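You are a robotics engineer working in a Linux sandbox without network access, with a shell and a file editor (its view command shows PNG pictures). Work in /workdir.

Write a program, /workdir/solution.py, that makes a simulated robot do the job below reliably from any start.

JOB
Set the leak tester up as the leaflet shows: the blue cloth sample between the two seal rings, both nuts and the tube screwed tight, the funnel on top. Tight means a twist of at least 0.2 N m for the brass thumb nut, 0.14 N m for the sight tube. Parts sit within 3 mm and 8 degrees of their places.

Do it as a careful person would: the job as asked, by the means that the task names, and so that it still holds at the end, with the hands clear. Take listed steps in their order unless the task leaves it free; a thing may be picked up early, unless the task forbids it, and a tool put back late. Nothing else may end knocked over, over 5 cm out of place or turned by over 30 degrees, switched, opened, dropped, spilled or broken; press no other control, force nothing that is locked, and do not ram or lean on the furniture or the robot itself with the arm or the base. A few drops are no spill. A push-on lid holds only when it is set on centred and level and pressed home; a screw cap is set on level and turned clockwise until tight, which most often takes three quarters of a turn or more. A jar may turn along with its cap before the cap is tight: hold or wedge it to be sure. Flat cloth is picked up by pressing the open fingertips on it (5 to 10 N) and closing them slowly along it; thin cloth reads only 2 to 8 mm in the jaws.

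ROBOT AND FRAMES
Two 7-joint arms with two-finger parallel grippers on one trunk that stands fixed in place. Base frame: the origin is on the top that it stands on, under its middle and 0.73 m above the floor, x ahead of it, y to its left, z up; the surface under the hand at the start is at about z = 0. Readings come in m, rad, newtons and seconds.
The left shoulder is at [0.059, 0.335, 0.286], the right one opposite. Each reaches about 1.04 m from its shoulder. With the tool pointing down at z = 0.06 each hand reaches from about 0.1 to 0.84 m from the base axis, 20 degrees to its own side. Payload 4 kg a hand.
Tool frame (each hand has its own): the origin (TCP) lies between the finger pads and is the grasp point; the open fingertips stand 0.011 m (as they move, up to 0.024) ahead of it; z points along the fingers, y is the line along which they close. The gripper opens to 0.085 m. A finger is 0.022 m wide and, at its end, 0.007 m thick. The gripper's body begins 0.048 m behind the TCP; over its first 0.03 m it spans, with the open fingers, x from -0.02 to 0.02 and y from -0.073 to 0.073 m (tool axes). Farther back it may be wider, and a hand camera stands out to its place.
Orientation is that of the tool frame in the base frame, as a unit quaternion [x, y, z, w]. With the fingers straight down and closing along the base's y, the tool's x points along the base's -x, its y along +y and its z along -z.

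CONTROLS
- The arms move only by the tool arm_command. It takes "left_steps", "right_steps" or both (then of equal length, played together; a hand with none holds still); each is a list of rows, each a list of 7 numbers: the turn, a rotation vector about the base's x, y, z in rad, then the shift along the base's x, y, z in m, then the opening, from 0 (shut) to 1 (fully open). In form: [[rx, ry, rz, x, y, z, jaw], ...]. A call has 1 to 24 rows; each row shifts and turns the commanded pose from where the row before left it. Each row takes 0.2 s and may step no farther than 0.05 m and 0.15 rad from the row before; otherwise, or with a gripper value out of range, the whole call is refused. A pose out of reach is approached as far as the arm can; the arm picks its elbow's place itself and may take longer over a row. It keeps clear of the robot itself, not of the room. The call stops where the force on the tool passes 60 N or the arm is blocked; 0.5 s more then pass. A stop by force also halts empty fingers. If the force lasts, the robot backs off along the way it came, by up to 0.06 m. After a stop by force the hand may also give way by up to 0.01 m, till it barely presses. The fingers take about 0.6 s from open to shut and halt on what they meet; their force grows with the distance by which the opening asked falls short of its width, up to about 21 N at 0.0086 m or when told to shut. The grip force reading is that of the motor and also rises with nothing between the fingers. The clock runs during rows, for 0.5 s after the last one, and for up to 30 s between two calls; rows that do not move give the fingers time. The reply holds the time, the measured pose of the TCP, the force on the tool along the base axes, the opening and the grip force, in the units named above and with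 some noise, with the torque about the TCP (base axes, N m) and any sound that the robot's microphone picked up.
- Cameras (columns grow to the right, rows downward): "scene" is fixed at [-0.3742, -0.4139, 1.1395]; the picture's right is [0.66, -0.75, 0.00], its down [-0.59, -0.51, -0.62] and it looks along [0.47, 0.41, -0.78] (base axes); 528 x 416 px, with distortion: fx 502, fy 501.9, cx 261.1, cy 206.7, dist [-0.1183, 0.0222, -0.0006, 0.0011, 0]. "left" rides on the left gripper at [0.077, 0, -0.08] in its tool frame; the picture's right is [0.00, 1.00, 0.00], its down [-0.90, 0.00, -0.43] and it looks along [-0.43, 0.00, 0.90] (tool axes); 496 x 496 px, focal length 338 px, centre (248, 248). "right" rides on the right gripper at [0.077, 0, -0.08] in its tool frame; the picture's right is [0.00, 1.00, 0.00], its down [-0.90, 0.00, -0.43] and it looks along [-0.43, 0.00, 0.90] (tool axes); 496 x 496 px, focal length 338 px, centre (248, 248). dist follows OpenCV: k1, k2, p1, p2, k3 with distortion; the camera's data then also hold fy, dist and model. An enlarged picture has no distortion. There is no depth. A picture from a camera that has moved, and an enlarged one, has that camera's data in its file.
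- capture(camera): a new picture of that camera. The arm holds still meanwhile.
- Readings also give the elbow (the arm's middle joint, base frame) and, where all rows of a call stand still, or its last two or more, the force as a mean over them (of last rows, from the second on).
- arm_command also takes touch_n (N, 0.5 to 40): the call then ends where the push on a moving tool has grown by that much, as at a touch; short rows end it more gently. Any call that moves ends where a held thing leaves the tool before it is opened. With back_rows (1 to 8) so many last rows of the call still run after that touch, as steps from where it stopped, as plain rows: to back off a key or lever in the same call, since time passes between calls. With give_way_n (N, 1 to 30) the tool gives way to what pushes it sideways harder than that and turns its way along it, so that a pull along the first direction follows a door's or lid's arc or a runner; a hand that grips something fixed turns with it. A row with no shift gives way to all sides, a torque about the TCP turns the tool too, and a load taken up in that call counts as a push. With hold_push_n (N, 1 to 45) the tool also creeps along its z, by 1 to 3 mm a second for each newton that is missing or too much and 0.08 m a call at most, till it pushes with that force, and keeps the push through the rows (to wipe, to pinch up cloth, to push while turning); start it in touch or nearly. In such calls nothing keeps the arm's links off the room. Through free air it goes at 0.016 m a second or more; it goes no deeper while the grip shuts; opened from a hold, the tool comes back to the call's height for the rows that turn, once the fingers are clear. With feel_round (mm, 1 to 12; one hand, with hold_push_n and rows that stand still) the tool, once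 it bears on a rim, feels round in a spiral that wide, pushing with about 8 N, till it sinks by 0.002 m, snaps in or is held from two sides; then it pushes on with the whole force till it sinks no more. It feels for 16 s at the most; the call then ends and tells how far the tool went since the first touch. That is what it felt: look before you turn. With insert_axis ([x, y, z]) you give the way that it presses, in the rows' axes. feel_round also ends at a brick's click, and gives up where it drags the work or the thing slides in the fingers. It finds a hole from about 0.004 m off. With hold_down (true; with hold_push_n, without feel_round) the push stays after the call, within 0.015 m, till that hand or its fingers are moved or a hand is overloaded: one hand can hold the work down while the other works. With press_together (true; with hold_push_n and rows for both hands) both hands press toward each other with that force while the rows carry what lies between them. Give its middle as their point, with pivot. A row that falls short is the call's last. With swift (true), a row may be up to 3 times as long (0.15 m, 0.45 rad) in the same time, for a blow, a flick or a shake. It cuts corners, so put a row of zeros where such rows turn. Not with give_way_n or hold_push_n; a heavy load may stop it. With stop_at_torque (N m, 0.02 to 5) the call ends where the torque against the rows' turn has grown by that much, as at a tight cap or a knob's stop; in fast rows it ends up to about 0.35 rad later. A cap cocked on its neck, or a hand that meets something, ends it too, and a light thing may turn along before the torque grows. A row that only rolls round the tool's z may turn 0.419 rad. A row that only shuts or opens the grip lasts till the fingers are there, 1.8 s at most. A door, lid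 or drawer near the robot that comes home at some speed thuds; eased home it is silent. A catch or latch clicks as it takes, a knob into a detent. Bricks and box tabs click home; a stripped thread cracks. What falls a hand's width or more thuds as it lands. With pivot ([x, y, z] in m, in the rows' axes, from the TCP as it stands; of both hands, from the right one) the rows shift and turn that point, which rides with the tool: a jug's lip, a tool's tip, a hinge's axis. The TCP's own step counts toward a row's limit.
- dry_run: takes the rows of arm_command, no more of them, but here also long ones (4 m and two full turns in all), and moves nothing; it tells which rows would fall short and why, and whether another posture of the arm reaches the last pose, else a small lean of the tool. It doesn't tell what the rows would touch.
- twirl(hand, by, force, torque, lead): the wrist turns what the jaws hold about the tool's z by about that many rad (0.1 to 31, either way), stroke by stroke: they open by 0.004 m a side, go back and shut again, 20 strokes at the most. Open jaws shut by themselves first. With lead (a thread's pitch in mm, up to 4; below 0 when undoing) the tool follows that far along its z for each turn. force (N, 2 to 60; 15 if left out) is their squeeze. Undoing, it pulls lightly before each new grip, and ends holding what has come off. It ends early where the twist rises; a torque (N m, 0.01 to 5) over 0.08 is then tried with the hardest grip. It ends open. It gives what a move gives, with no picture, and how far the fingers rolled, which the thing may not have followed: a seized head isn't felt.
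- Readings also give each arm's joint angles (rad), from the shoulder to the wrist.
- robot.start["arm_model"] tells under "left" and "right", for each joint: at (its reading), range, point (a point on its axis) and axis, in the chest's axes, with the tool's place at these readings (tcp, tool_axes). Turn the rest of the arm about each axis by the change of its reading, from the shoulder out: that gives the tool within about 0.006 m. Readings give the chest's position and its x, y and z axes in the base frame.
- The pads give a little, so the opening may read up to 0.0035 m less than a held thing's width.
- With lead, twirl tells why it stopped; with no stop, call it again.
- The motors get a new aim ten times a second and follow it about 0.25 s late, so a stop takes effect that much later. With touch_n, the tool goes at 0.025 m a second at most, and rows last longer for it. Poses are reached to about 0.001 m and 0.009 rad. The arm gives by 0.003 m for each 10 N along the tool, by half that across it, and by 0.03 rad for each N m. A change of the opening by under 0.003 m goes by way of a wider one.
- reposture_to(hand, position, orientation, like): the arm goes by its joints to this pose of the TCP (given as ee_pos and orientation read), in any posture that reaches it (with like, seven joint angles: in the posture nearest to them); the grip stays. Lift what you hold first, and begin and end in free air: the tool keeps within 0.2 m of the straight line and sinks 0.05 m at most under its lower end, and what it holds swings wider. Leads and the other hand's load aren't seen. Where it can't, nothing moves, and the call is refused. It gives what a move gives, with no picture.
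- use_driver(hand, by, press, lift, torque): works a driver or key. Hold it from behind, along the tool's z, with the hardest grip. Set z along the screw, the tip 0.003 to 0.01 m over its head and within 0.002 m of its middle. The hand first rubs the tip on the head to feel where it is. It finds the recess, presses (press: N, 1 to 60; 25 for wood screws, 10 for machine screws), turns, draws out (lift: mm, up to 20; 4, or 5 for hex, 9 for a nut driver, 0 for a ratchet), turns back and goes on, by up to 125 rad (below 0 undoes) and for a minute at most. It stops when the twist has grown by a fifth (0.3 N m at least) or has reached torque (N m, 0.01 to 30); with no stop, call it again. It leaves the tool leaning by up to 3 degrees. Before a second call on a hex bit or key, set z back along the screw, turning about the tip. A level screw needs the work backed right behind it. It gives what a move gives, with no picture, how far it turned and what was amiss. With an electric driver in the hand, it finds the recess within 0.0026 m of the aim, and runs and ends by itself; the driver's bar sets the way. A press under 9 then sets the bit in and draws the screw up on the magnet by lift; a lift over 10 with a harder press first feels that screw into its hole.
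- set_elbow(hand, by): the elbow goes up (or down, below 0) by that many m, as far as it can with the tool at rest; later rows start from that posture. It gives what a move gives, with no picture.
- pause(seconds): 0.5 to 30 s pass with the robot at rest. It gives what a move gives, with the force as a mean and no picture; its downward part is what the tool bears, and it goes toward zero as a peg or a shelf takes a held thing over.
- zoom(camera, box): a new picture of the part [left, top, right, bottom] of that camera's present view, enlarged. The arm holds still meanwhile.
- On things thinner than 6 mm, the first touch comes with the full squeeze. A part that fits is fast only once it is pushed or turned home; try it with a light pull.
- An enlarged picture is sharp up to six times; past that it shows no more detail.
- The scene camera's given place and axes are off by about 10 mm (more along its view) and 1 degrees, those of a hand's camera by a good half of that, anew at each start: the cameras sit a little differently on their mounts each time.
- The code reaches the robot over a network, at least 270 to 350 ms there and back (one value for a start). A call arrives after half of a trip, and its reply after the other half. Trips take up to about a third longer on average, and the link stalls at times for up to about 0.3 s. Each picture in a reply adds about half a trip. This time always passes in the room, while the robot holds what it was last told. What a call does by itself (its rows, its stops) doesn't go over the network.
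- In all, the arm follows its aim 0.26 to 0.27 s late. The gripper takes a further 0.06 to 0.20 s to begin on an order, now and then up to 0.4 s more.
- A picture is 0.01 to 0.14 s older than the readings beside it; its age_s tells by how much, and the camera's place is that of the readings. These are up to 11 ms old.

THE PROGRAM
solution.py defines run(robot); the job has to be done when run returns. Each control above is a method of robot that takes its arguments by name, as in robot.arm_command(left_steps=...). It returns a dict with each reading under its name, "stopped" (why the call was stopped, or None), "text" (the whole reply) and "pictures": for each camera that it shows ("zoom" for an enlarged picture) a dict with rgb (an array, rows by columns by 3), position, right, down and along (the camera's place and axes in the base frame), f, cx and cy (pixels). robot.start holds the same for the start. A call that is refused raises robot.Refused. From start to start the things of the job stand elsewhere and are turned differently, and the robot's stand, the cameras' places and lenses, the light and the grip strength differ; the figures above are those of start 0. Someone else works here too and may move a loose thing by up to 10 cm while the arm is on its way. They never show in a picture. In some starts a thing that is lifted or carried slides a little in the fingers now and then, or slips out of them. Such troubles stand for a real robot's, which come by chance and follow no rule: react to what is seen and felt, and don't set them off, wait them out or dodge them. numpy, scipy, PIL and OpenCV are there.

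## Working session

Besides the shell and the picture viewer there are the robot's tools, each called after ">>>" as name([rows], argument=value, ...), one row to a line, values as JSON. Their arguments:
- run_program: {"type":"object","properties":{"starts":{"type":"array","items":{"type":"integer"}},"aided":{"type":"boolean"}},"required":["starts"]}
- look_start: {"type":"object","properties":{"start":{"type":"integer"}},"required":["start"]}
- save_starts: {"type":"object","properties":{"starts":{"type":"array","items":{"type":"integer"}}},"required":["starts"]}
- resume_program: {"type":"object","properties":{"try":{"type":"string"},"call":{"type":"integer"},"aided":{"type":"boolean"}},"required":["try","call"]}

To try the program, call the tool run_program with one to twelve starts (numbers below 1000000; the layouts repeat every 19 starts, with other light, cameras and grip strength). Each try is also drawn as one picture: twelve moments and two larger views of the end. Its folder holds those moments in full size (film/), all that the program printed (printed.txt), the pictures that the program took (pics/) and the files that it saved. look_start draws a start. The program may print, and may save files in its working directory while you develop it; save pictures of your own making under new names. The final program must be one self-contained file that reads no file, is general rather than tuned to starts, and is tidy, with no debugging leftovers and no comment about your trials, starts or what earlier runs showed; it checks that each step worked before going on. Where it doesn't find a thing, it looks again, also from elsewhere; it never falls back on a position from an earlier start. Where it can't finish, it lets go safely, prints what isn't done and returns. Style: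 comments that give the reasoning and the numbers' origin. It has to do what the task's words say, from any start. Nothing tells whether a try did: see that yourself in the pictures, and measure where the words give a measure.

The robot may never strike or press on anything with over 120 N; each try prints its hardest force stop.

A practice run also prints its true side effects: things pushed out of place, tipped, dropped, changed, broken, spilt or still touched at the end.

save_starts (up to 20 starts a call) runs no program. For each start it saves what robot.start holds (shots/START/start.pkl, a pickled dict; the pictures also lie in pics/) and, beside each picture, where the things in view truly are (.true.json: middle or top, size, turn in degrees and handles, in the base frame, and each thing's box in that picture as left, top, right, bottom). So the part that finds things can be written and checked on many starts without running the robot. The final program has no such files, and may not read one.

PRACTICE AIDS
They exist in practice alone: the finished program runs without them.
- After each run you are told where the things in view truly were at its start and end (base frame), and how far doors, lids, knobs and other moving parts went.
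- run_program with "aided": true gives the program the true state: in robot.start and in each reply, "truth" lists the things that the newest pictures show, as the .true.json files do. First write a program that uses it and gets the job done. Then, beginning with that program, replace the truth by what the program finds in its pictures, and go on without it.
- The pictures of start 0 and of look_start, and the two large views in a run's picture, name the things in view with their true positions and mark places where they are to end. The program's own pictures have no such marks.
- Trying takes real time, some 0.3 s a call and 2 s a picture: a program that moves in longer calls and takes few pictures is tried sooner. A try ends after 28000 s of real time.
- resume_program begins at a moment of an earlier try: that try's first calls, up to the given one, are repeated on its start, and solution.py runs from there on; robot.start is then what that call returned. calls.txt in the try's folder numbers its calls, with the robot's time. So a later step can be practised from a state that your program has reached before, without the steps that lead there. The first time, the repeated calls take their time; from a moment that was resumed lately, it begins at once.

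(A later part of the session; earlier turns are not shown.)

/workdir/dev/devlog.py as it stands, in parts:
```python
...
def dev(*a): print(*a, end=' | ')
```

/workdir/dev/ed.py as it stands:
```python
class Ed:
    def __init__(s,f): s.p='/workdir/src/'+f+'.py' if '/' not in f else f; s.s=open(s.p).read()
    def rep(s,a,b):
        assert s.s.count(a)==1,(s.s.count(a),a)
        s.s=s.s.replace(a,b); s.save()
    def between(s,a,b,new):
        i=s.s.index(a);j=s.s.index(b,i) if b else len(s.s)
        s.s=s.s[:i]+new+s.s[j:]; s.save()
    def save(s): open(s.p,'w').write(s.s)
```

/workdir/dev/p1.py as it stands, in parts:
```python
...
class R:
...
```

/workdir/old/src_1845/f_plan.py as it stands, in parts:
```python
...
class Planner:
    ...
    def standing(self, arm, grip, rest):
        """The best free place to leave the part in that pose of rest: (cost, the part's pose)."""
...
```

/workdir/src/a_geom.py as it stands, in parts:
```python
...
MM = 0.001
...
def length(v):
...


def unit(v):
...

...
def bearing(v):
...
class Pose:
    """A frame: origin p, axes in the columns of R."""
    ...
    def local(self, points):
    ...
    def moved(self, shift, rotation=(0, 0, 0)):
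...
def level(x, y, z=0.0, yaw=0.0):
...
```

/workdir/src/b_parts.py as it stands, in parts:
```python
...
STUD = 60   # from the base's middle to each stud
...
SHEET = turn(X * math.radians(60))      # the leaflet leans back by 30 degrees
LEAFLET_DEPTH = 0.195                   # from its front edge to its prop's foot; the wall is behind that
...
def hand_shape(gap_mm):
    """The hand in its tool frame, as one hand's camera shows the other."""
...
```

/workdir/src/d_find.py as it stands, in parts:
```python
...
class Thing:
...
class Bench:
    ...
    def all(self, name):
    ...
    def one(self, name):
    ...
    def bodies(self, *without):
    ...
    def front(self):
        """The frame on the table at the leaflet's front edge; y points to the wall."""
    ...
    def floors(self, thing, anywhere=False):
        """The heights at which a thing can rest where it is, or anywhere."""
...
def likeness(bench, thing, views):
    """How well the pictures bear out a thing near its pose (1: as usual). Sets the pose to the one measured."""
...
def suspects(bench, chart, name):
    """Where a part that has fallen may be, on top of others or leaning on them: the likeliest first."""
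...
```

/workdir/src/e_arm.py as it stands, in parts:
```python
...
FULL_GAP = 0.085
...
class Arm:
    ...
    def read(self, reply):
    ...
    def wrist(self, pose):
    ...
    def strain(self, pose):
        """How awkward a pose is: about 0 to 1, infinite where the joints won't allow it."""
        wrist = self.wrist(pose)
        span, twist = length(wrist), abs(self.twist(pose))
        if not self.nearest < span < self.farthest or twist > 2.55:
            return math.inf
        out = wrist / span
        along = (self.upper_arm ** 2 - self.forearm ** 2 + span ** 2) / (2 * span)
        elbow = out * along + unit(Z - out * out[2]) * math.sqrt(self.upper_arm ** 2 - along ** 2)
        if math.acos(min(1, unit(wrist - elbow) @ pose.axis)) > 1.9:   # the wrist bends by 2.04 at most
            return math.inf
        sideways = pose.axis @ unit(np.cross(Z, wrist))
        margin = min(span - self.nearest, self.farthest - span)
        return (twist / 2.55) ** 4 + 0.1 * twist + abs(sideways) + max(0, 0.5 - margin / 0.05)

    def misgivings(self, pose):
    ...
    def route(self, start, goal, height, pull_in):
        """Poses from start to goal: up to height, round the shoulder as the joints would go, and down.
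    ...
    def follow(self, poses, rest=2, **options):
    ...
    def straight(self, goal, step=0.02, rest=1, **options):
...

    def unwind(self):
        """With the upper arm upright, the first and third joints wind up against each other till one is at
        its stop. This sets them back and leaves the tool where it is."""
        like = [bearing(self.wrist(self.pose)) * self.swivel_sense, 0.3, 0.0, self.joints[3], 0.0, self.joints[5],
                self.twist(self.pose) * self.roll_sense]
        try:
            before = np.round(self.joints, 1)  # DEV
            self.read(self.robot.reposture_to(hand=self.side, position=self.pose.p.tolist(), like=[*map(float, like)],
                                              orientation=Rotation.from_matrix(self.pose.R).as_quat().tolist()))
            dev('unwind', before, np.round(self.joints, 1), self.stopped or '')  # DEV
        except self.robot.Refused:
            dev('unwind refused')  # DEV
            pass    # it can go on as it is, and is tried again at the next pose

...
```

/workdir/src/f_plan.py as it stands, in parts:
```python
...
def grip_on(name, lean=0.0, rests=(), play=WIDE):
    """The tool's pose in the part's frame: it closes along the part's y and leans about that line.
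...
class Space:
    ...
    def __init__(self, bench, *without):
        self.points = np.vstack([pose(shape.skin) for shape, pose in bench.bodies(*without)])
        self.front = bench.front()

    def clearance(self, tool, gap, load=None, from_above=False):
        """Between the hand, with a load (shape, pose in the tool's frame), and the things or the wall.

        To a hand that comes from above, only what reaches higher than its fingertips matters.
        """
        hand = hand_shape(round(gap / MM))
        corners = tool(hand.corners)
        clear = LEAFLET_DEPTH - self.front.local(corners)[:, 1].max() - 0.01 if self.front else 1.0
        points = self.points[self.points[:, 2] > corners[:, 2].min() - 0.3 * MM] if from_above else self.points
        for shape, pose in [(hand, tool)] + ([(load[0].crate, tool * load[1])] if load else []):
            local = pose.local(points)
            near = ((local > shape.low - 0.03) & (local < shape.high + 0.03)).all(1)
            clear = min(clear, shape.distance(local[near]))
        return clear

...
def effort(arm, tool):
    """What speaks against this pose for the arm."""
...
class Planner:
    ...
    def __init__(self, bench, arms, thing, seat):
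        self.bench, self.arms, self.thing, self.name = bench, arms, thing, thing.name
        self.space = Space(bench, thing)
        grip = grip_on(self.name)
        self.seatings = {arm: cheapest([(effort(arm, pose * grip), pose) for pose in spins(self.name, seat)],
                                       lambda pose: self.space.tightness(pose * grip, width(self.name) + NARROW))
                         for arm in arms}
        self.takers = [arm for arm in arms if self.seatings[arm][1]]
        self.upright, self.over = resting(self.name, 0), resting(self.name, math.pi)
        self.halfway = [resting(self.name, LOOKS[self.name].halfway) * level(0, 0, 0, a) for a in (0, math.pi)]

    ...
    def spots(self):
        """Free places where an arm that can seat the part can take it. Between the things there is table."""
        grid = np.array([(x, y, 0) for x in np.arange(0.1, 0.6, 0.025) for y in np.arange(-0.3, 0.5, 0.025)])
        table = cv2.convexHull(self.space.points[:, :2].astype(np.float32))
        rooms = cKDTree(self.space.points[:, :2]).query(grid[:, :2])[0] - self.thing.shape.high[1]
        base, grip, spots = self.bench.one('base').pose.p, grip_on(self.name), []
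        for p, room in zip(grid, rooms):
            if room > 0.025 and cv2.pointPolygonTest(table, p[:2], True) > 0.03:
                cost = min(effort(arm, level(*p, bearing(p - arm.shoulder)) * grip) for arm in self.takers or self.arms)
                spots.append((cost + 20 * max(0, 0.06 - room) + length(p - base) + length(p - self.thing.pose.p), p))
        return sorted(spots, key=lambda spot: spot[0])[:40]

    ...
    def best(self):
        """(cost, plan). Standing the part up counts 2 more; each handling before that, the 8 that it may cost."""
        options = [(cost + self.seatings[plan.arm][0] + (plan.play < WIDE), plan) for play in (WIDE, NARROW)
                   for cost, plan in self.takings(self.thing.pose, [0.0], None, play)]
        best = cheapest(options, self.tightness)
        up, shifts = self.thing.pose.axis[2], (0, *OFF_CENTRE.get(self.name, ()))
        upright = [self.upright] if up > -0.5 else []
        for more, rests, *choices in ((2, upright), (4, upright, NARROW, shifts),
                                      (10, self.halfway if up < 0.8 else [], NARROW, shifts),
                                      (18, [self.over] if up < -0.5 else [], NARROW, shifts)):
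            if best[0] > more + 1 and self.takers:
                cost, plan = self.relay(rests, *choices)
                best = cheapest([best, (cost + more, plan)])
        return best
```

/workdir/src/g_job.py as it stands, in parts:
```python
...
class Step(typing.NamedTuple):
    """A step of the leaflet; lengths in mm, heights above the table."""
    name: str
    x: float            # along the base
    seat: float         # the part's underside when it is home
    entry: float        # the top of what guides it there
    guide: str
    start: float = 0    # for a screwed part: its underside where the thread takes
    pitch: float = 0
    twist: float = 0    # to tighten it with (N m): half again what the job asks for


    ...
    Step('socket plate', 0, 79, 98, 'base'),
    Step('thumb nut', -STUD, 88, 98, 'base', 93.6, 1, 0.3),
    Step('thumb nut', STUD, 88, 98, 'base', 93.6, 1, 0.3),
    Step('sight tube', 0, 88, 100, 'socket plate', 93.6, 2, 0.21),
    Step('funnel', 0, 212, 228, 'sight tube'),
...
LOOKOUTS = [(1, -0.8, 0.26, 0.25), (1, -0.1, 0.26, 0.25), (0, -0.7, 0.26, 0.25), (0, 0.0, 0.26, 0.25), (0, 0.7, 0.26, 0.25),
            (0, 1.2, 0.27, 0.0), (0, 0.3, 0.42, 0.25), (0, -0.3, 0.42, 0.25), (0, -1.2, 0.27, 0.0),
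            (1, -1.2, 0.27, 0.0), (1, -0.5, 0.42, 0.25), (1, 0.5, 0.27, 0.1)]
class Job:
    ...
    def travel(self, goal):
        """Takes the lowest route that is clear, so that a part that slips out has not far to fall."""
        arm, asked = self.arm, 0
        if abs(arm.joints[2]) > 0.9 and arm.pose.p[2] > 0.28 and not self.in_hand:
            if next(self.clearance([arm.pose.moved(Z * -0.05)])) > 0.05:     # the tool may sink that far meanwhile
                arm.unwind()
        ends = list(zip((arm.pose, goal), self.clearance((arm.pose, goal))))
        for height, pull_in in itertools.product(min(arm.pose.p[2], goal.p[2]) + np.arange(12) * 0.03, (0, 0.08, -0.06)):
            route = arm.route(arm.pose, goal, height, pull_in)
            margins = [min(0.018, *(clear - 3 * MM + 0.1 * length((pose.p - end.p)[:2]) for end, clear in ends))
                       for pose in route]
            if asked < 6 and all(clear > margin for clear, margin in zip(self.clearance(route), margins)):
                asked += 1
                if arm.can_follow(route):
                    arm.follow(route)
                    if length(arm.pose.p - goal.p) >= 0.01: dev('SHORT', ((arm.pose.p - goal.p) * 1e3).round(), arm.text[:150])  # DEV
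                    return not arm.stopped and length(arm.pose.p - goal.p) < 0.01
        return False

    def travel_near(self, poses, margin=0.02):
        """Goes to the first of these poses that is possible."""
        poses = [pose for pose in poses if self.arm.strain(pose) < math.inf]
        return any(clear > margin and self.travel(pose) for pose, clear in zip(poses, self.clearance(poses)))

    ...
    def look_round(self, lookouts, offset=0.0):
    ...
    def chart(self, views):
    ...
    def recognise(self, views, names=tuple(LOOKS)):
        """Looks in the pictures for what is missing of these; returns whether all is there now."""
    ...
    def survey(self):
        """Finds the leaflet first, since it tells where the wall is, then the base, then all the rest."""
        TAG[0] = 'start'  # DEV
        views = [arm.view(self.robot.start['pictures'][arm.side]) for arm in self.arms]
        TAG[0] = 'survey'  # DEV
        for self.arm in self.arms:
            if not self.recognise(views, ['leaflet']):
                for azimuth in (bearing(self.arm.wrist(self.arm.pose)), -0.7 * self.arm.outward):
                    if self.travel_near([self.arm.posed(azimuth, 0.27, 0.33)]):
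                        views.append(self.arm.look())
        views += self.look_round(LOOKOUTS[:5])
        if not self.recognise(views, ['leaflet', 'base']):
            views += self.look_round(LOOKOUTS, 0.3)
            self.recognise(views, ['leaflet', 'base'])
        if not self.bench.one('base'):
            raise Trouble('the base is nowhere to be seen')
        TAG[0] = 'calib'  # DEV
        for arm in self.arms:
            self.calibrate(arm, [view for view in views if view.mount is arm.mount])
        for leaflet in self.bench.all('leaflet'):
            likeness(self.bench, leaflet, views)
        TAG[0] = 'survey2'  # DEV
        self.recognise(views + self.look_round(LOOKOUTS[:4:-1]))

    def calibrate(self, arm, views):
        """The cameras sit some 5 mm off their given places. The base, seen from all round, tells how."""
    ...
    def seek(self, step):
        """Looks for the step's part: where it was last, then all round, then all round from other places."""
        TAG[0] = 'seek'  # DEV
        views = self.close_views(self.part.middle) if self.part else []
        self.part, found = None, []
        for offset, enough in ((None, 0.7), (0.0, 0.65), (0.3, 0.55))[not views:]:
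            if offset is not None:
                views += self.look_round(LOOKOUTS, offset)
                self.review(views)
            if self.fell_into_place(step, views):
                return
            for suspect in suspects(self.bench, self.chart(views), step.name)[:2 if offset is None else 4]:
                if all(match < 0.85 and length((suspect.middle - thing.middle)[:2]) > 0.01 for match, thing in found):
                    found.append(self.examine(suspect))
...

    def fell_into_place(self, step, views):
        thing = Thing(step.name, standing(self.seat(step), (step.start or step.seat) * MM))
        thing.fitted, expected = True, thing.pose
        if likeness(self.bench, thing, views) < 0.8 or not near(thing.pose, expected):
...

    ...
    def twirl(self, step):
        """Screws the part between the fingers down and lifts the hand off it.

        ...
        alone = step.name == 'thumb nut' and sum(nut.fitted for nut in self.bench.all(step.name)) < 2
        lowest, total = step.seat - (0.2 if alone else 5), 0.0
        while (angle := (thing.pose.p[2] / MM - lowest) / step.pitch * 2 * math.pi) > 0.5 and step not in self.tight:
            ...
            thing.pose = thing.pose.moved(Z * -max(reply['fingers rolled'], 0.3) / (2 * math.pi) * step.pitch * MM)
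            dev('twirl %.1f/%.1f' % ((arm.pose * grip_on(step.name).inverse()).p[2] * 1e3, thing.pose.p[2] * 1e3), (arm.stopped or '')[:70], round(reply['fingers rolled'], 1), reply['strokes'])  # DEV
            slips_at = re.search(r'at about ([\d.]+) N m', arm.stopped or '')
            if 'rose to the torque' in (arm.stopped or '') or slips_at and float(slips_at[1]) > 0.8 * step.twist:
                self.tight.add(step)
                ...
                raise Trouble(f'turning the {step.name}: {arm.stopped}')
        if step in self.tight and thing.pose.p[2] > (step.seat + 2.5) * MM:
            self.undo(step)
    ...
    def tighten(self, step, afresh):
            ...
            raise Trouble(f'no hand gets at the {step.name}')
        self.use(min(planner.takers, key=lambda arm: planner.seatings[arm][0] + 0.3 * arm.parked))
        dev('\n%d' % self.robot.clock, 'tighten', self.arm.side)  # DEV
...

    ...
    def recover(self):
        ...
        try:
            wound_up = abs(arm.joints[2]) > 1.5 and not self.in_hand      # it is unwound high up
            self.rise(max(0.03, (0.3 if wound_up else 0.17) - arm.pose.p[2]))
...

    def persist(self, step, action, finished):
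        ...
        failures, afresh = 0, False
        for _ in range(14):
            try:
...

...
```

```bash
cd /workdir; cat src/d_find.py; cat dev/m_rec.py; cat dev/p1.py
```

```text
# ---------------------------------------------------------------- finding things

class Thing:
    def __init__(self, name, pose):
        self.name, self.shape, self.pose = name, SHAPES[name], pose
        self.fitted = False     # whether it is on the tester by now

    @property
    def middle(self):
        return self.pose(self.shape.middle)

    def overlap(self, others):
        """The largest share by which it and one of the others fill the same space."""
        return max(a.shape.holds(a.pose.local(b.pose(b.shape.filling))).mean()
                   for other in others for a, b in ((self, other), (other, self)))


class Bench:
    """What is known to stand on the table."""

    def __init__(self, columns):
        self.things = [Thing('column', level(*p[:2])) for p in columns]

    def all(self, name):
        return [t for t in self.things if t.name == name]

    def one(self, name):
        return next(iter(self.all(name)), None)

    def others(self, *without):
        return [t for t in self.things if t not in without]

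    def bodies(self, *without):
        return [(t.shape, t.pose) for t in self.others(*without)]

    def tester(self):
        return [t for t in self.things if t.fitted or t.name == 'base']

    def front(self):
        """The frame on the table at the leaflet's front edge; y points to the wall."""
        leaflet = self.one('leaflet')
        return leaflet and Pose(leaflet.pose.p, leaflet.pose.R @ SHEET.T)

    def floors(self, thing, anywhere=False):
        """The heights at which a thing can rest where it is, or anywhere."""
        if thing.fitted:
            return [thing.pose.p[2]]
        heights = {0.0}
        for other in self.things if thing.name in GRIPS else ():
            beyond = abs(other.pose.local(thing.middle)[:2]) - other.shape.high[:2]
            if other is not thing and (anywhere or beyond.max() < 0.01):
                heights |= {round(other.pose.p[2] + z * MM, 3) for z in TOPS.get(other.name, ())}
        return sorted(heights)


class Chart:
    """The edges in some pictures, laid on level planes and averaged: on each plane only what lies at its
    height coincides. What the bodies hide is left out."""
    CELL = 3 * MM
    CORNER = np.array([-0.12, -0.6, 0.0])
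    CELLS = 320, 480    # along x and y: all that the hands can reach
    BORDER = 80

    def __init__(self, views, bodies):
        self.views, self.masks = views, [view.uncovered(bodies) for view in views]
        self.layers = {}

    def layer(self, index):
        """How well each cell at that height matches an edge (percent), for eight directions of the edge."""
        fine = self.CELL / 2
        total = np.zeros((2 * self.CELLS[1], 2 * self.CELLS[0], 3), np.float32)
        for view, mask in zip(self.views, self.masks):
            corners = view.ground(view.size * np.array([(0, 0), (0, 1), (1, 0), (1, 1)]), index * self.CELL)
            corners = np.clip((corners - self.CORNER)[:, :2] / fine, 0, total.shape[1::-1]).astype(int)
            (i, j), (w, h) = corners.min(0), np.ptp(corners, axis=0)
            if min(w, h) < 2:
                continue
            camera, (cx, cy) = view.camera(), view.centre
            plane = np.c_[X * fine, Y * fine, self.CORNER + np.array([i - 0.5, j - 0.5, 2 * index]) * fine - camera.p]
            warp = np.array([[view.f, 0, cx], [0, view.f, cy], [0, 0, 1]]) @ camera.R.T @ plane
            image, seen = (cv2.warpPerspective(source, warp, (w, h), flags=cv2.INTER_LINEAR | cv2.WARP_INVERSE_MAP,
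                                               borderMode=cv2.BORDER_REPLICATE) for source in (view.image, mask))
            total[j:j + h, i:i + w] += cv2.merge([*(part * seen for part in cv2.split(edge_field(image, view.grain))), seen])
        a, b, count = cv2.split(total)
        a, b = (100 * part / (count + 0.3) for part in (a, b))
        matches = (-a * math.cos(k * math.pi / 4) - b * math.sin(k * math.pi / 4) for k in range(8))
        return [np.pad(cv2.dilate(match, np.ones((2, 2)))[1::2, 1::2].astype(np.int16), self.BORDER) for match in matches]

    def peaks(self, name, rest, count):
        """The likeliest poses of a thing that rests so, each with its match."""
        shape, (w, h) = SHAPES[name], self.CELLS
        P, T = shape.edges(rest.local(Z * 0.4), max(min(shape.size / 20, 8 * MM), 2.5 * MM))
        P, T = rest(P), T @ rest.R.T
        P, T = (a[(abs(T[:, 2]) < 0.9) & (P[:, 2] < (0.08 if name == 'leaflet' else 0.16))] for a in (P, T))
        yaws = np.arange(0, 2 * math.pi, 0.014 / min(shape.size, 0.35))
        if abs(rest.axis[2]) > 0.99:
            yaws = yaws[yaws < math.pi * (1 if name in SAME_BOTH_WAYS else 2)] if len(shape.boxes) else [0.0]
        best, best_yaw = np.zeros((2, h, w), np.int16)
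        for n, yaw in enumerate(yaws):
            score = np.zeros_like(best)
            cells = np.round(P @ turn(Z * yaw).T / self.CELL + (self.BORDER, self.BORDER, 0)).astype(int)
            directions = np.round((np.arctan2(T[:, 1], T[:, 0]) + yaw) * 8 / math.pi).astype(int) % 8
            for (i, j, k), direction in zip(cells.tolist(), directions.tolist()):
                if k not in self.layers:
                    self.layers[k] = self.layer(k)
                score += self.layers[k][direction][j:j + h, i:i + w]
            best_yaw[score > best] = n
            best = np.maximum(best, score)
        found = []
        for _ in range(count):
            _, score, _, (i, j) = cv2.minMaxLoc(best)
            place = level(*self.CORNER + np.array([i, j, 0]) * self.CELL, yaws[best_yaw[j, i]])
            found.append((score / max(len(P), 20) / 100, Thing(name, place * rest)))
            cv2.circle(best, (i, j), int(min(shape.size / 3, 0.05) / self.CELL), 0, -1)
        return found


def resting(name, tilt, floor=0.0):
    """The thing tipped by that angle, with its middle over the origin and its lowest point on the floor."""
    if name == 'leaflet':
        return Pose(R=SHEET)
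    shape, R = SHAPES[name], turn(Y * tilt)
    sunk = (shape.skin @ R[2]).min() if tilt else 0.0
    return Pose(Z * (floor - sunk) - R @ shape.middle * (1, 1, 0), R)


def standing(pose, z):
    """The same pose, set upright at that height."""
    return Pose((*pose.p[:2], z), swing(pose.axis, Z) @ pose.R)


def is_round(thing):
    """Whether it looks the same when turned on the table."""
    return not len(thing.shape.boxes) and abs(thing.pose.axis[2]) > 0.9


def at_rest(bench, thing, pose):
    """The nearest pose in which the thing rests on something level."""
    tilt = min(np.radians(LOOKS[thing.name].tilts), key=lambda tilt: abs(math.cos(tilt) - pose.axis[2]))
    R = swing(pose.axis, heading(bearing(pose.axis)) * math.sin(tilt) + Z * math.cos(tilt)) @ pose.R
    x, y, _ = pose(thing.shape.middle) - R @ thing.shape.middle
    poses = [Pose((x, y, resting(thing.name, tilt, floor).p[2]), R) for floor in bench.floors(thing)]
    return min(poses, key=lambda p: abs(p.p[2] - pose.p[2]) + 0.4 * Thing(thing.name, p).overlap(bench.others(thing)))


def locate(bench, thing, views, span):
    """Measures a thing that is within span of its known pose. Returns the pose and how well it matches."""
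    body, others = [(thing.shape, Pose())], bench.bodies(thing)

    def fitted(start, free, *rounds):
        for reaches in rounds:
            start, _ = refine(views, body, start, free, others, reaches)
        if not len(thing.shape.boxes):      # nothing shows how a round thing is spun
            start = Pose(start.p, swing(thing.pose.axis, start.axis) @ thing.pose.R)
        return start, search(views, body, [start], 0, 1, others)[0]

    turns = [0.0] if is_round(thing) else np.arange(-3, 4) * span / 3 / thing.shape.size
    about = Pose(thing.middle)
    guesses = [about * level(0, 0, 0, a) * about.inverse() * thing.pose for a in turns]
    _, pose = search(views, body, guesses, span, span / 12, others)
    if thing.name not in GRIPS:
        return fitted(pose, SLIDE_AND_TURN, (5, 3, 2, 1.5))
    free = fitted(pose, freedoms([X * 0.01, Y * 0.01, Z * 0.004], [X * 0.1, Y * 0.1, Z * 0.1]), COARSE, FINE)
    flat = fitted(at_rest(bench, thing, free[0]), SLIDE_AND_TURN, COARSE, FINE)
    # It may lean on something, but must show that clearly.
    return max(flat, (free[0], free[1] - 0.05), key=lambda way: way[1])


def showing(bench, thing, views):
    """The four pictures that show most of a thing, each with the points of it that it shows."""
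    P, others = thing.pose(thing.shape.filling), bench.bodies(thing)
    shown = [(view, P[view.shows(P, others)]) for view in views]
    return sorted(((view, Q) for view, Q in shown if len(Q) > len(P) / 2),
                  key=lambda entry: entry[0].pixel(thing.middle) / len(entry[1]))[:4]


def coloured(thing, shown):
    """Whether the pictures that show the thing have its colour there."""
    tints = [np.median(sample(view.tints, view.project(P)[None])[0], 0) for view, P in shown]
    return sum((abs(tint - LOOKS[thing.name].tint) < TINT_RANGE).all() for tint in tints) >= max(len(shown) / 2, 1)


def likeness(bench, thing, views):
    """How well the pictures bear out a thing near its pose (1: as usual). Sets the pose to the one measured."""
    shown = showing(bench, thing, views)
    if not coloured(thing, shown):
        return 0.0
    if thing.name in GRIPS:
        thing.pose, match = locate(bench, thing, [view for view, _ in shown], 6 * MM)
        match *= 1 if len(shown) > 1 else 0.85
    else:   # large things are plain in one picture, and are sought before the cameras agree
        thing.pose, match = max((locate(bench, thing, [view], 0.015) for view, _ in shown[:2]), key=lambda way: way[1])
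    return match / LOOKS[thing.name].match


def ranked(found):
    return sorted(found, key=lambda entry: -entry[0])


def choose(bench, found, least, count):
    """The best of the (match, thing) that are in the way neither of each other nor of what is known."""
    chosen = []
    for match, thing in ranked(found):
        if len(chosen) < count and match > least and thing.overlap(bench.things + chosen) < 0.12:
            chosen.append(thing)
    return chosen


def find(bench, chart, name, count):
    """Adds to the bench up to so many more things of that name, as far as the chart's pictures show them."""
    found = []
    for tilt, floor in itertools.product(np.radians(LOOKS[name].tilts[:2]), bench.floors(Thing(name, Pose()), anywhere=True)):
        for match, thing in chart.peaks(name, resting(name, tilt, floor), 5):
            if match > 0.35 and floor in bench.floors(thing) and thing.overlap(bench.things) < 0.12:
                found.append((likeness(bench, thing, chart.views) * (0.9 if tilt else 1), thing))
                thing.dev = found[-1][0], match  # DEV
        if len(choose(bench, found, 0.9, count)) == count:      # beyond doubt: the rarer ways to rest needn't be tried
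            break
    bench.dev = found  # DEV
    bench.things += choose(bench, found, 0.73, count)


def suspects(bench, chart, name):
    """Where a part that has fallen may be, on top of others or leaning on them: the likeliest first."""
    found = []
    for tilt in (0.0, LOOKS[name].halfway):
        peaks = [peak for floor in np.arange(0, 0.1, 0.011) for peak in chart.peaks(name, resting(name, tilt, floor), 5)]
        fitting = (thing for match, thing in ranked(peaks) if match > 0.3 and thing.overlap(bench.things) < 0.3
                   and coloured(thing, showing(bench, thing, chart.views)))
        found += [(likeness(bench, thing, chart.views), thing) for thing in apart(fitting, 6)]
    return apart((thing for match, thing in ranked(found) if match > 0.25), 5)


def apart(things, count):
    """The first few of them that are in different places."""
    chosen = []
    for thing in things:
        if all(length((thing.middle - other.middle)[:2]) > 0.015 for other in chosen):
            chosen.append(thing)
        if len(chosen) == count:
            break
    return chosen


def attitudes(thing):
    """Orientations so close together that a fit can begin at the nearest: for a plate those near its present one."""
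    if 'plate' in thing.name:
        return [thing.pose.R @ turn((roll * 0.25, pitch * 0.15, 0)) for roll in range(-2, 3) for pitch in range(-2, 3)]
    step = min(0.35, 0.03 / thing.shape.size)
    return [turn(Z * yaw) @ turn(Y * tilt) for tilt in np.linspace(0, math.pi, 1 + round(math.pi / step))
            for yaw in np.arange(0, 2 * math.pi, step / max(math.sin(tilt), 0.01))]


def identify(bench, suspect, views, enlarged):
    """Tries every way in which a thing may lie near a suspect's place; returns (likeness, thing)."""
    name, shape, middle = suspect.name, suspect.shape, suspect.middle
    body = [(shape, Pose())]
    others = [(s, pose) for s, pose in bench.bodies() if length(pose(s.middle) - middle) < s.size / 2 + 0.15]
    guesses = [Pose(middle + Z * rise - R @ shape.middle, R) for R in attitudes(suspect) for rise in (-0.008, 0, 0.008)]
    poses = [pose for _, pose in ranked(search(views, body, [guess], 0.012, 1.5 * MM, others) for guess in guesses)[:6]]
    over = Pose(Z * sum(GRIPS[name][1:3]) * MM, turn(X * math.pi))
    poses += [pose * over for pose in poses]
    found = []
    for pose in poses:
        thing = Thing(name, pose)
        if name not in EITHER_SIDE_UP or pose.axis[2] >= 0:
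            thing.pose, match = locate(bench, thing, enlarged, 4 * MM)
            # Upside down a plate shows the same edges less some: what counts is how many are explained.
            edges = sum(len(outline(view, body, thing.pose, others)[0]) for view in enlarged)
            if thing.overlap(bench.things) < 0.2 and coloured(thing, showing(bench, thing, views)):
                found.append(((match - 0.2) * edges, match / LOOKS[name].match, thing))
    bench.dev = ranked(found)  # DEV
    return ranked(found)[0][1:] if found else (0.0, suspect)


def calibrate(bench, views):
    """Finds how one hand's camera sits on its mount from its pictures of the base; returns how well they fit.

    First the base is sought in each picture alone, since the errors are larger than its edges are apart.
    """
    base = bench.one('base')
    body, others, centre = [(base.shape, Pose())], bench.bodies(base), base.pose(Z * 0.015)
    slopes, errors = [np.eye(8)], [np.zeros(8)]
    for view in views:
        match, seen = search([view], body, [base.pose * level(0, 0, 0, a) for a in (-0.03, 0, 0.03)], 0.02, 1.5 * MM, others)
        if match > 0.3:     # unknown: the base's x and y, and the mount; each picture tells to about 2 mm
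            pixels = np.array([view.project(centre + x[:2] @ SLIDE[:, :3], view.camera(x[2:] * MOUNT_ERROR))
                               for x in np.eye(9, 8)]) * view.pixel(centre) / (2 * MM)
            slopes.append((pixels[:8] - pixels[8]).T)
            errors.append(view.project(seen(Z * 0.015)) * view.pixel(centre) / (2 * MM) - pixels[8])
    x = np.linalg.lstsq(np.vstack(slopes), np.concatenate(errors), rcond=None)[0]
    views[0].mount += x[2:] * MOUNT_ERROR
    pose = base.pose.moved(x[:2] @ SLIDE[:, :3])
    for reaches in ((5, 3.5, 2.5, 2), FINE, FINE[1:]):
        pose, fit = refine(views, body, pose, SLIDE_AND_TURN, others, reaches, calibrate=True)
    base.pose = pose
    return fit

NOTES=[]
def run(robot):
    robot=spy(robot)
    np.set_printoptions(suppress=True,linewidth=200,legacy='1.25')
    job=Job(robot)
    seed=int(abs(robot.start['pictures']['left']['rgb'].astype(int).sum()))%100000
    rng=np.random.default_rng(seed)
    key=round(float(job.arms[0].shoulder[1]),4),round(float(job.arms[0].pose.p[2]),3)
    mode=MODES.get(key,'slip');print('MODE',mode,key);NOTES.append(mode)
    play,attempt=Arm.play,Job.attempt
    S=dict(count=None,seen=set())
    def slipping(arm,rows,**k):
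        if job.in_hand and arm.jaw==0 and S['count'] is not None and not k:
            if S['count']<len(rows):
                n=S['count'];S['count']=None
                rows=[r[:6]+[1.0] for r in rows[n:n+3]].__radd__(rows[:n]) if 0 else rows[:n]+[r[:6]+[1.0] for r in rows[n:n+3]]+[[0.]*6+[1.]]*2+[[0.]*6+[0.]]*5
                arm.jaw=1.0;play(arm,rows);arm.jaw=0.0
                dev('\nSLIP',job.part.name,job.carried().p.round(3),'from base %.3f'%length((job.carried().p-job.bench.one('base').pose.p)[:2]))
                raise Trouble('the fingers are empty')
            S['count']-=len(rows)
        play(arm,rows,**k)
    def flip(step):
        t=[t for t in job.bench.all(step.name) if not t.fitted][0]
        for k in range(2):
            pl=Planner(job.bench,job.arms,t,job.seat(step))
            cost,plan=pl.relay(pl.halfway if k==0 else [pl.over,pl.over*level(0,0,0,math.pi)],NARROW,(0,*OFF_CENTRE.get(step.name,())))
            dev('\nFLIP',step.name,k,cost)
            if not plan: return
            job.part,job.plan=t,plan;t.pose=plan.pose;job.use(plan.arm);TAG[0]='flip';job.pick()
            job.stand_down(Planner(job.bench,job.arms,t,job.seat(step)),plan.rest)
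        raise Trouble('flipped')
    def beside_base(step):
        t=[t for t in job.bench.all(step.name) if not t.fitted][0]
        pl=Planner(job.bench,job.arms,t,job.seat(step));cost,plan=pl.best()
        if not plan or plan.rest: return
        job.part,job.plan=t,plan;t.pose=plan.pose;job.use(plan.arm);TAG[0]='flip';job.pick();arm=job.arm
        base=job.bench.one('base').pose
        for side in(1,-1):
          for a in(0,math.pi):
            end=base*level(0,side*.103,0,a);sp=Space(job.bench,t)
            tool=end*job.in_hand.inverse()
            if arm.strain(tool)<2 and sp.clearance(tool,.064,(t.shape,job.in_hand))>.002 and job.travel(tool.moved(Z*.04)):
                arm.straight(tool.moved(Z*.003),touch_n=5);job.press_down(0,3)
                arm.straight(arm.pose.moved(Z*.002));job.let_go(NARROW);job.rise()
                arm.jaw=.01;p=level(*end.p[:2],.06,0)*Pose(R=tool.R);job.go(p);arm.straight(p.moved(-Z*.06),touch_n=4)
                arm.straight(arm.pose.moved(base.R[:,1]*-side*.02),step=.004,hold_push_n=5);job.rise()
                raise Trouble('shoved')
    def hooked(job,step,afresh):
        if step not in S['seen']:
            S['seen'].add(step)
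            if mode=='slip': S['count']=int(rng.integers(3,32)) if rng.random()<.6 else None
            elif step.name in('drip cup','pinned plate','funnel') or step.name=='thumb nut' and step.x<0 or step.name=='socket plate' and mode=='flip': flip(step)
            elif step.name=='socket plate': beside_base(step)
        attempt(job,step,afresh)
    Arm.play,Job.attempt=slipping,hooked
    try: job.run()
    except BaseException: NOTES.append(traceback.format_exc()[-400:]); print(traceback.format_exc())
    print('\n'+' '*2400+'fitted',len(job.fitted),'tight',len(job.tight),'; '.join(NOTES))
    dump()
MODES={(0.3353, 0.348): 'flip', (0.3354, 0.337): 'shove', (0.3349, 0.384): 'flip'}
# planner on all layouts, from the truths
exec(open('/workdir/dev/f1.py').read().split("if __name__")[0].replace("exec(open('/workdir/dev/f0.py').read())",""))
for f in('e_arm','f_plan','g_job'): exec(compile(open(f'/workdir/src/{f}.py').read(),f,'exec'))
def layout(s):
    th={}
    for run in glob.glob('/workdir/runs/011_*')+glob.glob('/workdir/runs/012_*')+glob.glob('/workdir/runs/006_*'):
        if int(run.split('start')[1])%19==s:
            for k,ts in pickle.load(open(run+'/log.pkl','rb'))[1]:
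                if k<22:
                    for t in ts: th.setdefault((NAMES.get(t['name'],t['name']),len([1 for (n,i),u in th.items() if n==NAMES.get(t['name'],t['name']) and i==0 and length(np.subtract(u['centre'],t['centre']))>.01])),t)
    for c in('scene','left','right'):
        for t in json.load(open(f'/workdir/shots/{s}/pics/000_{c}.true.json'))['things']:
            th.setdefault((NAMES.get(t['name'],t['name']),len([1 for (n,i),u in th.items() if n==NAMES.get(t['name'],t['name']) and i==0 and length(np.subtract(u['centre'],t['centre']))>.01])),t)
    out=[]
    for (n,i),t in th.items():
        if i>=WANTED[n]: continue
        p=truth_pose(n,t)
        if n=='funnel' and t['tilt']>20:
            a={4:-29,13:-30,15:-60}[s]*np.pi/180;R=turn(Z*a)@turn(Y*np.radians(t['tilt']));p=Pose(t['centre']-R@SHAPES[n].middle,R)
        out.append(Thing(n,p))
    return out
class R:
    def __init__(s,i): s.start=pickle.load(open(f'/workdir/shots/{i}/start.pkl','rb'))
def simulate(job,step,thing=None):
    o=''
    for k in range(4):
        loose=[t for t in job.bench.all(step.name) if not t.fitted]
        if not loose: return '?'
        cost,plan,t,pl=min(((*(pl:=Planner(job.bench,job.arms,t,job.seat(step))).best(),t,pl) for t in loose),key=lambda p:p[0])
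        if not plan: return o+'NONE'
        arm,pose,grip,play,rest=plan
        o+='%s%.1f'%(arm.side[0],cost)
        for a in job.arms: a.parked=a is not arm
        if not rest: t.pose,t.fitted=pl.seatings[arm][1],True; return o
        o+='/%.1f%s%s>'%(turn_of(grip.R@DOWN)[1],'n'*(play<WIDE),'R%.1f'%(pose*grip).R[2,1]*int(abs((pose*grip).R[2,1])>.1))
        t.pose=pl.spot_for(arm,grip,rest)[1]
    return o+'LOOP'
if __name__=='__main__':
  for s in map(int,sys.argv[1:]):
    job=Job(R(s));job.bench.things+=layout(s);t0=time.time();out=[]
    for step in STEPS:
        r=simulate(job,step)
        if r in '?' or 'NONE' in r:
            t=Thing(step.name,job.seat(step));t.fitted=True;job.bench.things=[t]+job.bench.things
        out.append(r)
    print(s,*out,'%.0fs'%(time.time()-t0),flush=True)
```

```bash
cd /workdir; cp -r src old/src_016; (OMP_NUM_THREADS=1 timeout 550 python3 dev/p1.py 0 1 2 3 4 5 6 7 8 9 > /tmp/p1a_old.txt 2>&1 & OMP_NUM_THREADS=1 timeout 550 python3 dev/p1.py 10 11 12 13 14 15 16 17 18 > /tmp/p1b_old.txt 2>&1; wait); cat /tmp/p1a_old.txt /tmp/p1b_old.txt
```

```text
0 r0.0 r0.0 r0.0 l3.6/0.5>r0.6 r0.3 l0.6 l0.3 l0.2 l0.0 l0.0 l0.0 l0.0 5s
1 r0.1 r0.1 r0.5 r0.4 l1.2 l0.7 l0.7 l0.4 l0.0 r0.3 r0.0 l0.5 3s
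2 l0.4 l0.3 r3.3/0.3>r0.1 r2.6/-0.2>r0.1 l0.8 l0.3 l1.4 l0.3 l0.1 l0.1 l0.0 l0.0 23s
3 r0.0 r0.1 r0.1 l3.6/0.4>r0.6 l0.6 l0.3 l0.7 l0.1 l0.1 l0.1 l0.0 l0.0 4s
4 r0.0 r0.2 l0.4 l3.6/0.5>r0.6 r0.3 r0.4 r0.4 l0.5 l0.0 l0.1 l0.0 r4.1/-0.5>l0.3 8s
5 r0.0 r0.1 r0.3 l1.2 l0.3 l0.3 l0.3 l0.1 r0.3 l0.4 r5.0/-0.9>r0.0 l0.3 11s
6 r2.5/-0.1>r0.1 r0.1 r0.2 l3.8/0.4>r0.9 r0.3 l2.9/0.0>r0.6 l3.0/0.0>r0.6 l3.9/0.4>r0.6 r0.0 l0.3 l5.7/0.7R0.3>l0.0 l0.0 39s
7 l0.0 l0.1 l2.3/0.0>r0.4 l0.4 l0.3 l0.3 l0.3 l0.2 l0.0 l0.1 r10.3/-0.9nR0.5>r0.0 l0.3 21s
8 r0.0 r0.1 r4.2/-0.7>r0.4 r0.3 l0.7 l0.2 l0.3 l0.3 l0.1 l0.3 l0.0 l0.0 27s
9 ? r0.1 r0.1 r2.6/-0.2>r0.3 r0.3 r0.5 l0.7 l0.3 l0.0 l0.3 l8.6/0.9nR0.5>r0.3 r0.0 14s
10 r0.0 r0.1 l0.4 l3.2/0.4>r0.4 r0.3 r0.5 l0.6 l0.3 l0.1 l0.1 r5.9/-0.9>r0.0 l0.3 13s
11 l3.0/0.3>r0.3 r1.3 r2.5/0.3>r0.1 r1.3 l0.6 l0.6 l0.4 l0.2 r0.3 r0.4 r0.0 l0.3 23s
12 r0.0 r0.0 r0.1 l3.3/0.3>r0.7 r0.4 r0.6 l2.7/0.0>r0.6 l3.1/0.0>r0.7 r0.0 l2.6/0.0>r0.3 r0.0 r0.0 25s
13 r0.1 r0.1 r0.3 l4.7/0.7>r0.7 r0.4 l0.6 l0.3 l0.2 l0.0 l3.1/0.3>l0.0 l0.0 r4.8/-0.7>r0.0 26s
14 r0.0 l0.3 l3.3/0.3>l0.1 r0.7 r0.5 r0.4 l0.6 l0.4 l0.0 l0.0 l0.0 r0.3 20s
15 l0.2 l0.1 l3.4/0.5>r0.4 r3.0/-0.3>r0.0 r0.3 l0.6 l0.3 l0.3 l0.0 l0.3 l0.0 r4.8/-0.5>r0.0 21s
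16 l0.1 l0.1 r0.4 r2.8/-0.3>r0.3 r0.4 r0.3 r0.3 l0.6 l0.0 r0.4 r0.0 r0.0 4s
17 l0.0 l0.1 r0.4 l0.6 l0.3 l0.5 l0.7 l0.1 l0.0 l0.0 l0.2 r0.4 3s
18 r0.0 l0.4 l0.4 r1.1 r0.3 l0.6 l0.3 l0.2 l0.1 l0.1 l0.0 l0.0 3s
```

```bash
cd /workdir; cat > /tmp/e1.py <<'EOF'
exec(open('dev/ed.py').read())
f=Ed('f_plan')
f.rep("""                cost = min(effort(arm, level(*p, bearing(p - arm.shoulder)) * grip) for arm in self.takers or self.arms)
""","""                cost = min(effort(arm, level(*p, bearing(p - arm.shoulder)) * grip) + self.seatings[arm][0] * bool(self.takers)
                           for arm in self.takers or self.arms)
""") if 0 else None
f.rep("""        self.takers = [arm for arm in arms if self.seatings[arm][1]]
""","""        self.takers = {arm: cost for arm, (cost, pose) in self.seatings.items() if pose}
""")
f.rep("""        base, grip, spots = self.bench.one('base').pose.p, grip_on(self.name), []
""","""        base, grip, spots = self.bench.one('base').pose.p, grip_on(self.name), []
        takers = self.takers or dict.fromkeys(self.arms, 0.0)
""")
f.rep("""                cost = min(effort(arm, level(*p, bearing(p - arm.shoulder)) * grip) for arm in self.takers or self.arms)
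""","""                cost = min(effort(arm, level(*p, bearing(p - arm.shoulder)) * grip) + takers[arm] for arm in takers)
""")
f.rep("""            if best[0] > more + 1 and self.takers:
""","""            if self.takers and best[0] > min(self.takers.values()) + more + 1:
""")
f.rep("""        self.front = bench.front()
""","""        self.walls = bench.walls()
""")
f.rep("""        clear = LEAFLET_DEPTH - self.front.local(corners)[:, 1].max() - 0.01 if self.front else 1.0
""","""        clear = min(((point - corners) @ into).min() for point, into in self.walls) if self.walls else 1.0
""")
f.rep("""        table = cv2.convexHull(self.space.points[:, :2].astype(np.float32))
""","")
f.rep("""cv2.pointPolygonTest(table, p[:2], True) > 0.03""","""self.bench.inside(p) > 0.03""")
f.rep('''"""Free places where an arm that can seat the part can take it. Between the things there is table."""''','''"""Free places where an arm that can seat the part can take it."""''')

d=Ed('d_find')
d.between("    def front(self):","    def floors(",'''    def walls(self):
        """Each as a point and the direction into it. One stands behind the leaflet."""
        fronts = [Pose(leaflet.pose.p, leaflet.pose.R @ SHEET.T) for leaflet in self.all('leaflet')]
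        return [(front(Y * (LEAFLET_DEPTH - 0.01)), front.R[:, 1]) for front in fronts] + self.felt

    def stake_out(self):
        """Where the things stand at first, and between them, there is surely table and no wall."""
        points = np.vstack([pose(shape.skin) for shape, pose in self.bodies()])
        self.ground = cv2.convexHull(points[:, :2].astype(np.float32))

    def inside(self, point):
        """How far the point lies within that ground; below 0 outside."""
        return cv2.pointPolygonTest(self.ground, point[:2], True)

''')
d.rep("""        self.things = [Thing('column', level(*p[:2])) for p in columns]
""","""        self.things = [Thing('column', level(*p[:2])) for p in columns]
        self.ground = None
        self.felt = []      # the walls that a hand has touched
""")
d.rep('''def suspects(bench, chart, name):
    """Where a part that has fallen may be, on top of others or leaning on them: the likeliest first."""
    found = []
''','''def suspects(bench, chart, name, seat):
    """Where a part that has fallen may be: on its seat, on top of others or leaning on them. The likeliest first."""
    seated = Thing(name, seat)
    found = [(likeness(bench, seated, chart.views), seated)]
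''')

e=Ed('e_arm')
e.rep("""        if math.acos(min(1, unit(wrist - elbow) @ pose.axis)) > 1.9:   # the wrist bends by 2.04 at most
            return math.inf
        sideways = pose.axis @ unit(np.cross(Z, wrist))
        margin = min(span - self.nearest, self.farthest - span)
        return (twist / 2.55) ** 4 + 0.1 * twist + abs(sideways) + max(0, 0.5 - margin / 0.05)
""","""        forearm, side = unit(wrist - elbow), unit(np.cross(Z, wrist))
        if math.acos(min(1, forearm @ pose.axis)) > 1.9:    # the wrist bends by 2.04 at most
            return math.inf
        flips = np.cross(forearm, pose.axis) @ side < 0.15      # it would pass through straight
        margin = min(span - self.nearest, self.farthest - span)
        return (twist / 2.55) ** 4 + 0.1 * twist + abs(pose.axis @ side) + max(0, 0.5 - margin / 0.05) + flips
""")
e.rep('''    def unwind(self):
        """With the upper arm upright, the first and third joints wind up against each other till one is at
        its stop. This sets them back and leaves the tool where it is."""
        like = [bearing(self.wrist(self.pose)) * self.swivel_sense, 0.3, 0.0, self.joints[3], 0.0, self.joints[5],
''','''    def wound_up(self, by):
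        """With the upper arm upright, the first and third joints wind up against each other till one is at
        its stop. After a far lean the wrist may stay bent backward."""
        return abs(self.joints[2]) > by or self.joints[5] < 0

    def unwind(self):
        """Sets the joints back to their usual posture and leaves the tool where it is."""
        like = [bearing(self.wrist(self.pose)) * self.swivel_sense, 0.3, 0.0, self.joints[3], 0.0, abs(self.joints[5]),
''')

g=Ed('g_job')
g.rep("if abs(arm.joints[2]) > 0.9 and arm.pose.p[2] > 0.28 and not self.in_hand:","if arm.wound_up(0.9) and arm.pose.p[2] > 0.28 and not self.in_hand:")
g.rep("wound_up = abs(arm.joints[2]) > 1.5 and not self.in_hand ","wound_up = arm.wound_up(1.5) and not self.in_hand ")
g.rep("""                    arm.follow(route)
""","""                    self.follow(route)
""")
g.rep('''    def travel_near(self''','''    def follow(self, route):
        """Far outside the ground where the things stood there may be walls: there the hand feels its way."""
        arm, bench = self.arm, self.bench
        strange = [i for i, pose in enumerate(route) if bench.ground is not None and bench.inside(pose.p) < -0.1
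                   and length((pose.p - arm.shoulder)[:2]) > 0.36]
        known = max(strange[0] - 1, 0) if strange else len(route)
        arm.follow(route[:known + 1])
        if strange and not arm.stopped:
            arm.follow(route[known:], touch_n=10)
            if arm.stopped:
                into = unit((arm.pose.p - bench.one('base').pose.p) * (1, 1, 0))
                bench.felt.append((max(arm.pose(hand_shape(0).corners), key=into.dot), into))
                arm.straight(arm.pose.moved(into * -0.03))

    def travel_near(self''')
g.rep("""        self.recognise(views + self.look_round(LOOKOUTS[:4:-1]))
""","""        self.recognise(views + self.look_round(LOOKOUTS[:4:-1]))
        self.bench.stake_out()
""")
g.rep("""        self.part, found = None, []
""","""        set_down, self.part, found = self.part and self.part.fitted, None, []
        seat = standing(self.seat(step), (step.start or step.seat) * MM)
""")
g.rep("""            if self.fell_into_place(step, views):
                return
            for suspect in suspects(self.bench, self.chart(views), step.name)[:2 if offset is None else 4]:
""","""            if set_down and self.in_place(step, views):
                return
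            for suspect in suspects(self.bench, self.chart(views), step.name, seat)[:2 if offset is None else 4]:
""")
g.rep('''    def fell_into_place(self, step, views):
        thing = Thing(step.name, standing(self.seat(step), (step.start or step.seat) * MM))
''','''    def in_place(self, step, views):
        """Whether a part that was felt to reach its seat is seen there after all."""
        thing = Thing(step.name, self.seat(step))
''')
g.rep("twist: float = 0    # to tighten it with (N m): half again what the job asks for","twist: float = 0    # to tighten it with (N m): 0.05 over what the job asks for; weak fingers slip at 0.3")
g.rep("93.6, 1, 0.3),\n    Step('thumb nut', STUD, 88, 98, 'base', 93.6, 1, 0.3),","93.6, 1, 0.25),\n    Step('thumb nut', STUD, 88, 98, 'base', 93.6, 1, 0.25),")
g.rep("93.6, 2, 0.21)","93.6, 2, 0.19)")
g.between("        lowest, total = step.seat","            dev('twirl %",'''        height, lowest, total = thing.pose.p[2] / MM, step.seat - (0.2 if alone else 5), 0.0
        while (angle := (height - lowest) / step.pitch * 2 * math.pi) > 0.5 and step not in self.tight:
            reply = self.robot.twirl(hand=arm.side, by=min(angle, 31), force=60, torque=step.twist, lead=step.pitch)
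            arm.read(reply)
            arm.jaw = min(1.0, arm.gap / FULL_GAP + 0.01)
            total += reply['fingers rolled']
            height -= max(reply['fingers rolled'], 0.3) / (2 * math.pi) * step.pitch
            thing.pose = standing(thing.pose, max(height, step.seat) * MM)      # it may not have followed the fingers
''')
g.rep("* 1e3, thing.pose.p[2] * 1e3), (arm.stopped","* 1e3, height), (arm.stopped")
g.rep("float(slips_at[1]) > 0.8 * step.twist","float(slips_at[1]) > step.twist - 0.03")
g.rep("if step in self.tight and thing.pose.p[2] > (step.seat + 2.5) * MM:","if step in self.tight and height > step.seat + 2.5:")
g.rep("key=lambda arm: planner.seatings[arm][0] + 0.3 * arm.parked","key=lambda arm: planner.takers[arm] + 0.3 * arm.parked")
g.rep("for _ in range(14):","for _ in range(20):")
EOF
python3 /tmp/e1.py; grep -n "front\b\|front()" src/*.py dev/p1.py dev/p2.py dev/f1.py dev/m_rec.py; grep -n "best = cheapest(\[best" src/f_plan.py; cat dev/p2.py | head -40
```

```text
src/b_parts.py:76:LEAFLET_DEPTH = 0.195                   # from its front edge to its prop's foot; the wall is behind that
src/d_find.py:46:        return [(front(Y * (LEAFLET_DEPTH - 0.01)), front.R[:, 1]) for front in fronts] + self.felt
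227:                best = cheapest([best, (cost + more, plan)])
# planner on the dropped poses
exec(open('/workdir/dev/pl.py').read())
src=open('/workdir/dev/d2.py').read().rsplit('if __name__==',1)[0].split('\n',2)[2]
exec(src)
def sim(job,step,t):
    o=''
    seat=job.bench.one('base').pose*level(step.x*MM,0,step.seat*MM)
    for k in range(5):
        pl=Planner(job.bench,job.arms,t,seat);cost,plan=pl.best()
        if not plan: return o+'NONE'+'(no takers)'*(not pl.takers)
        arm,pose,grip,play,rest=plan
        o+='%s%.1f'%(arm.side[0],cost)
        for a in job.arms: a.parked=a is not arm
        if not rest: return o
        o+='/%.1f%s%s>'%(turn_of(grip.R@DOWN)[1],'n'*(play<WIDE),'R%.1f'%(pose*grip).R[2,1]*int(abs((pose*grip).R[2,1])>.1))
        t.pose=at_rest(job.bench,t,pl.spot_for(arm,grip,rest)[1]);o+='[%.0f]'%tl(t)
    return o+'LOOP'
if __name__=='__main__':
  for key,name,t,b,vs,allv in cases(sys.argv[1:]):
    f=f'/workdir/dev/pose_{key}.pkl'
    if not os.path.exists(f): continue
    job=Job(R(int(key.split('.')[0])%19));job.bench=b
    th=Thing(name,Pose(*pickle.load(open(f,'rb'))))
    if length(th.middle-t['centre'])>.006: continue
    b.things.append(th);t0=time.time()
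    step=[s for s in STEPS if s.name==name][-1]
    print(key,name,'t%.0f z%.0f'%(tl(th),th.middle[2]*1e3),sim(job,step,th),'%.0fs'%(time.time()-t0),flush=True)
```

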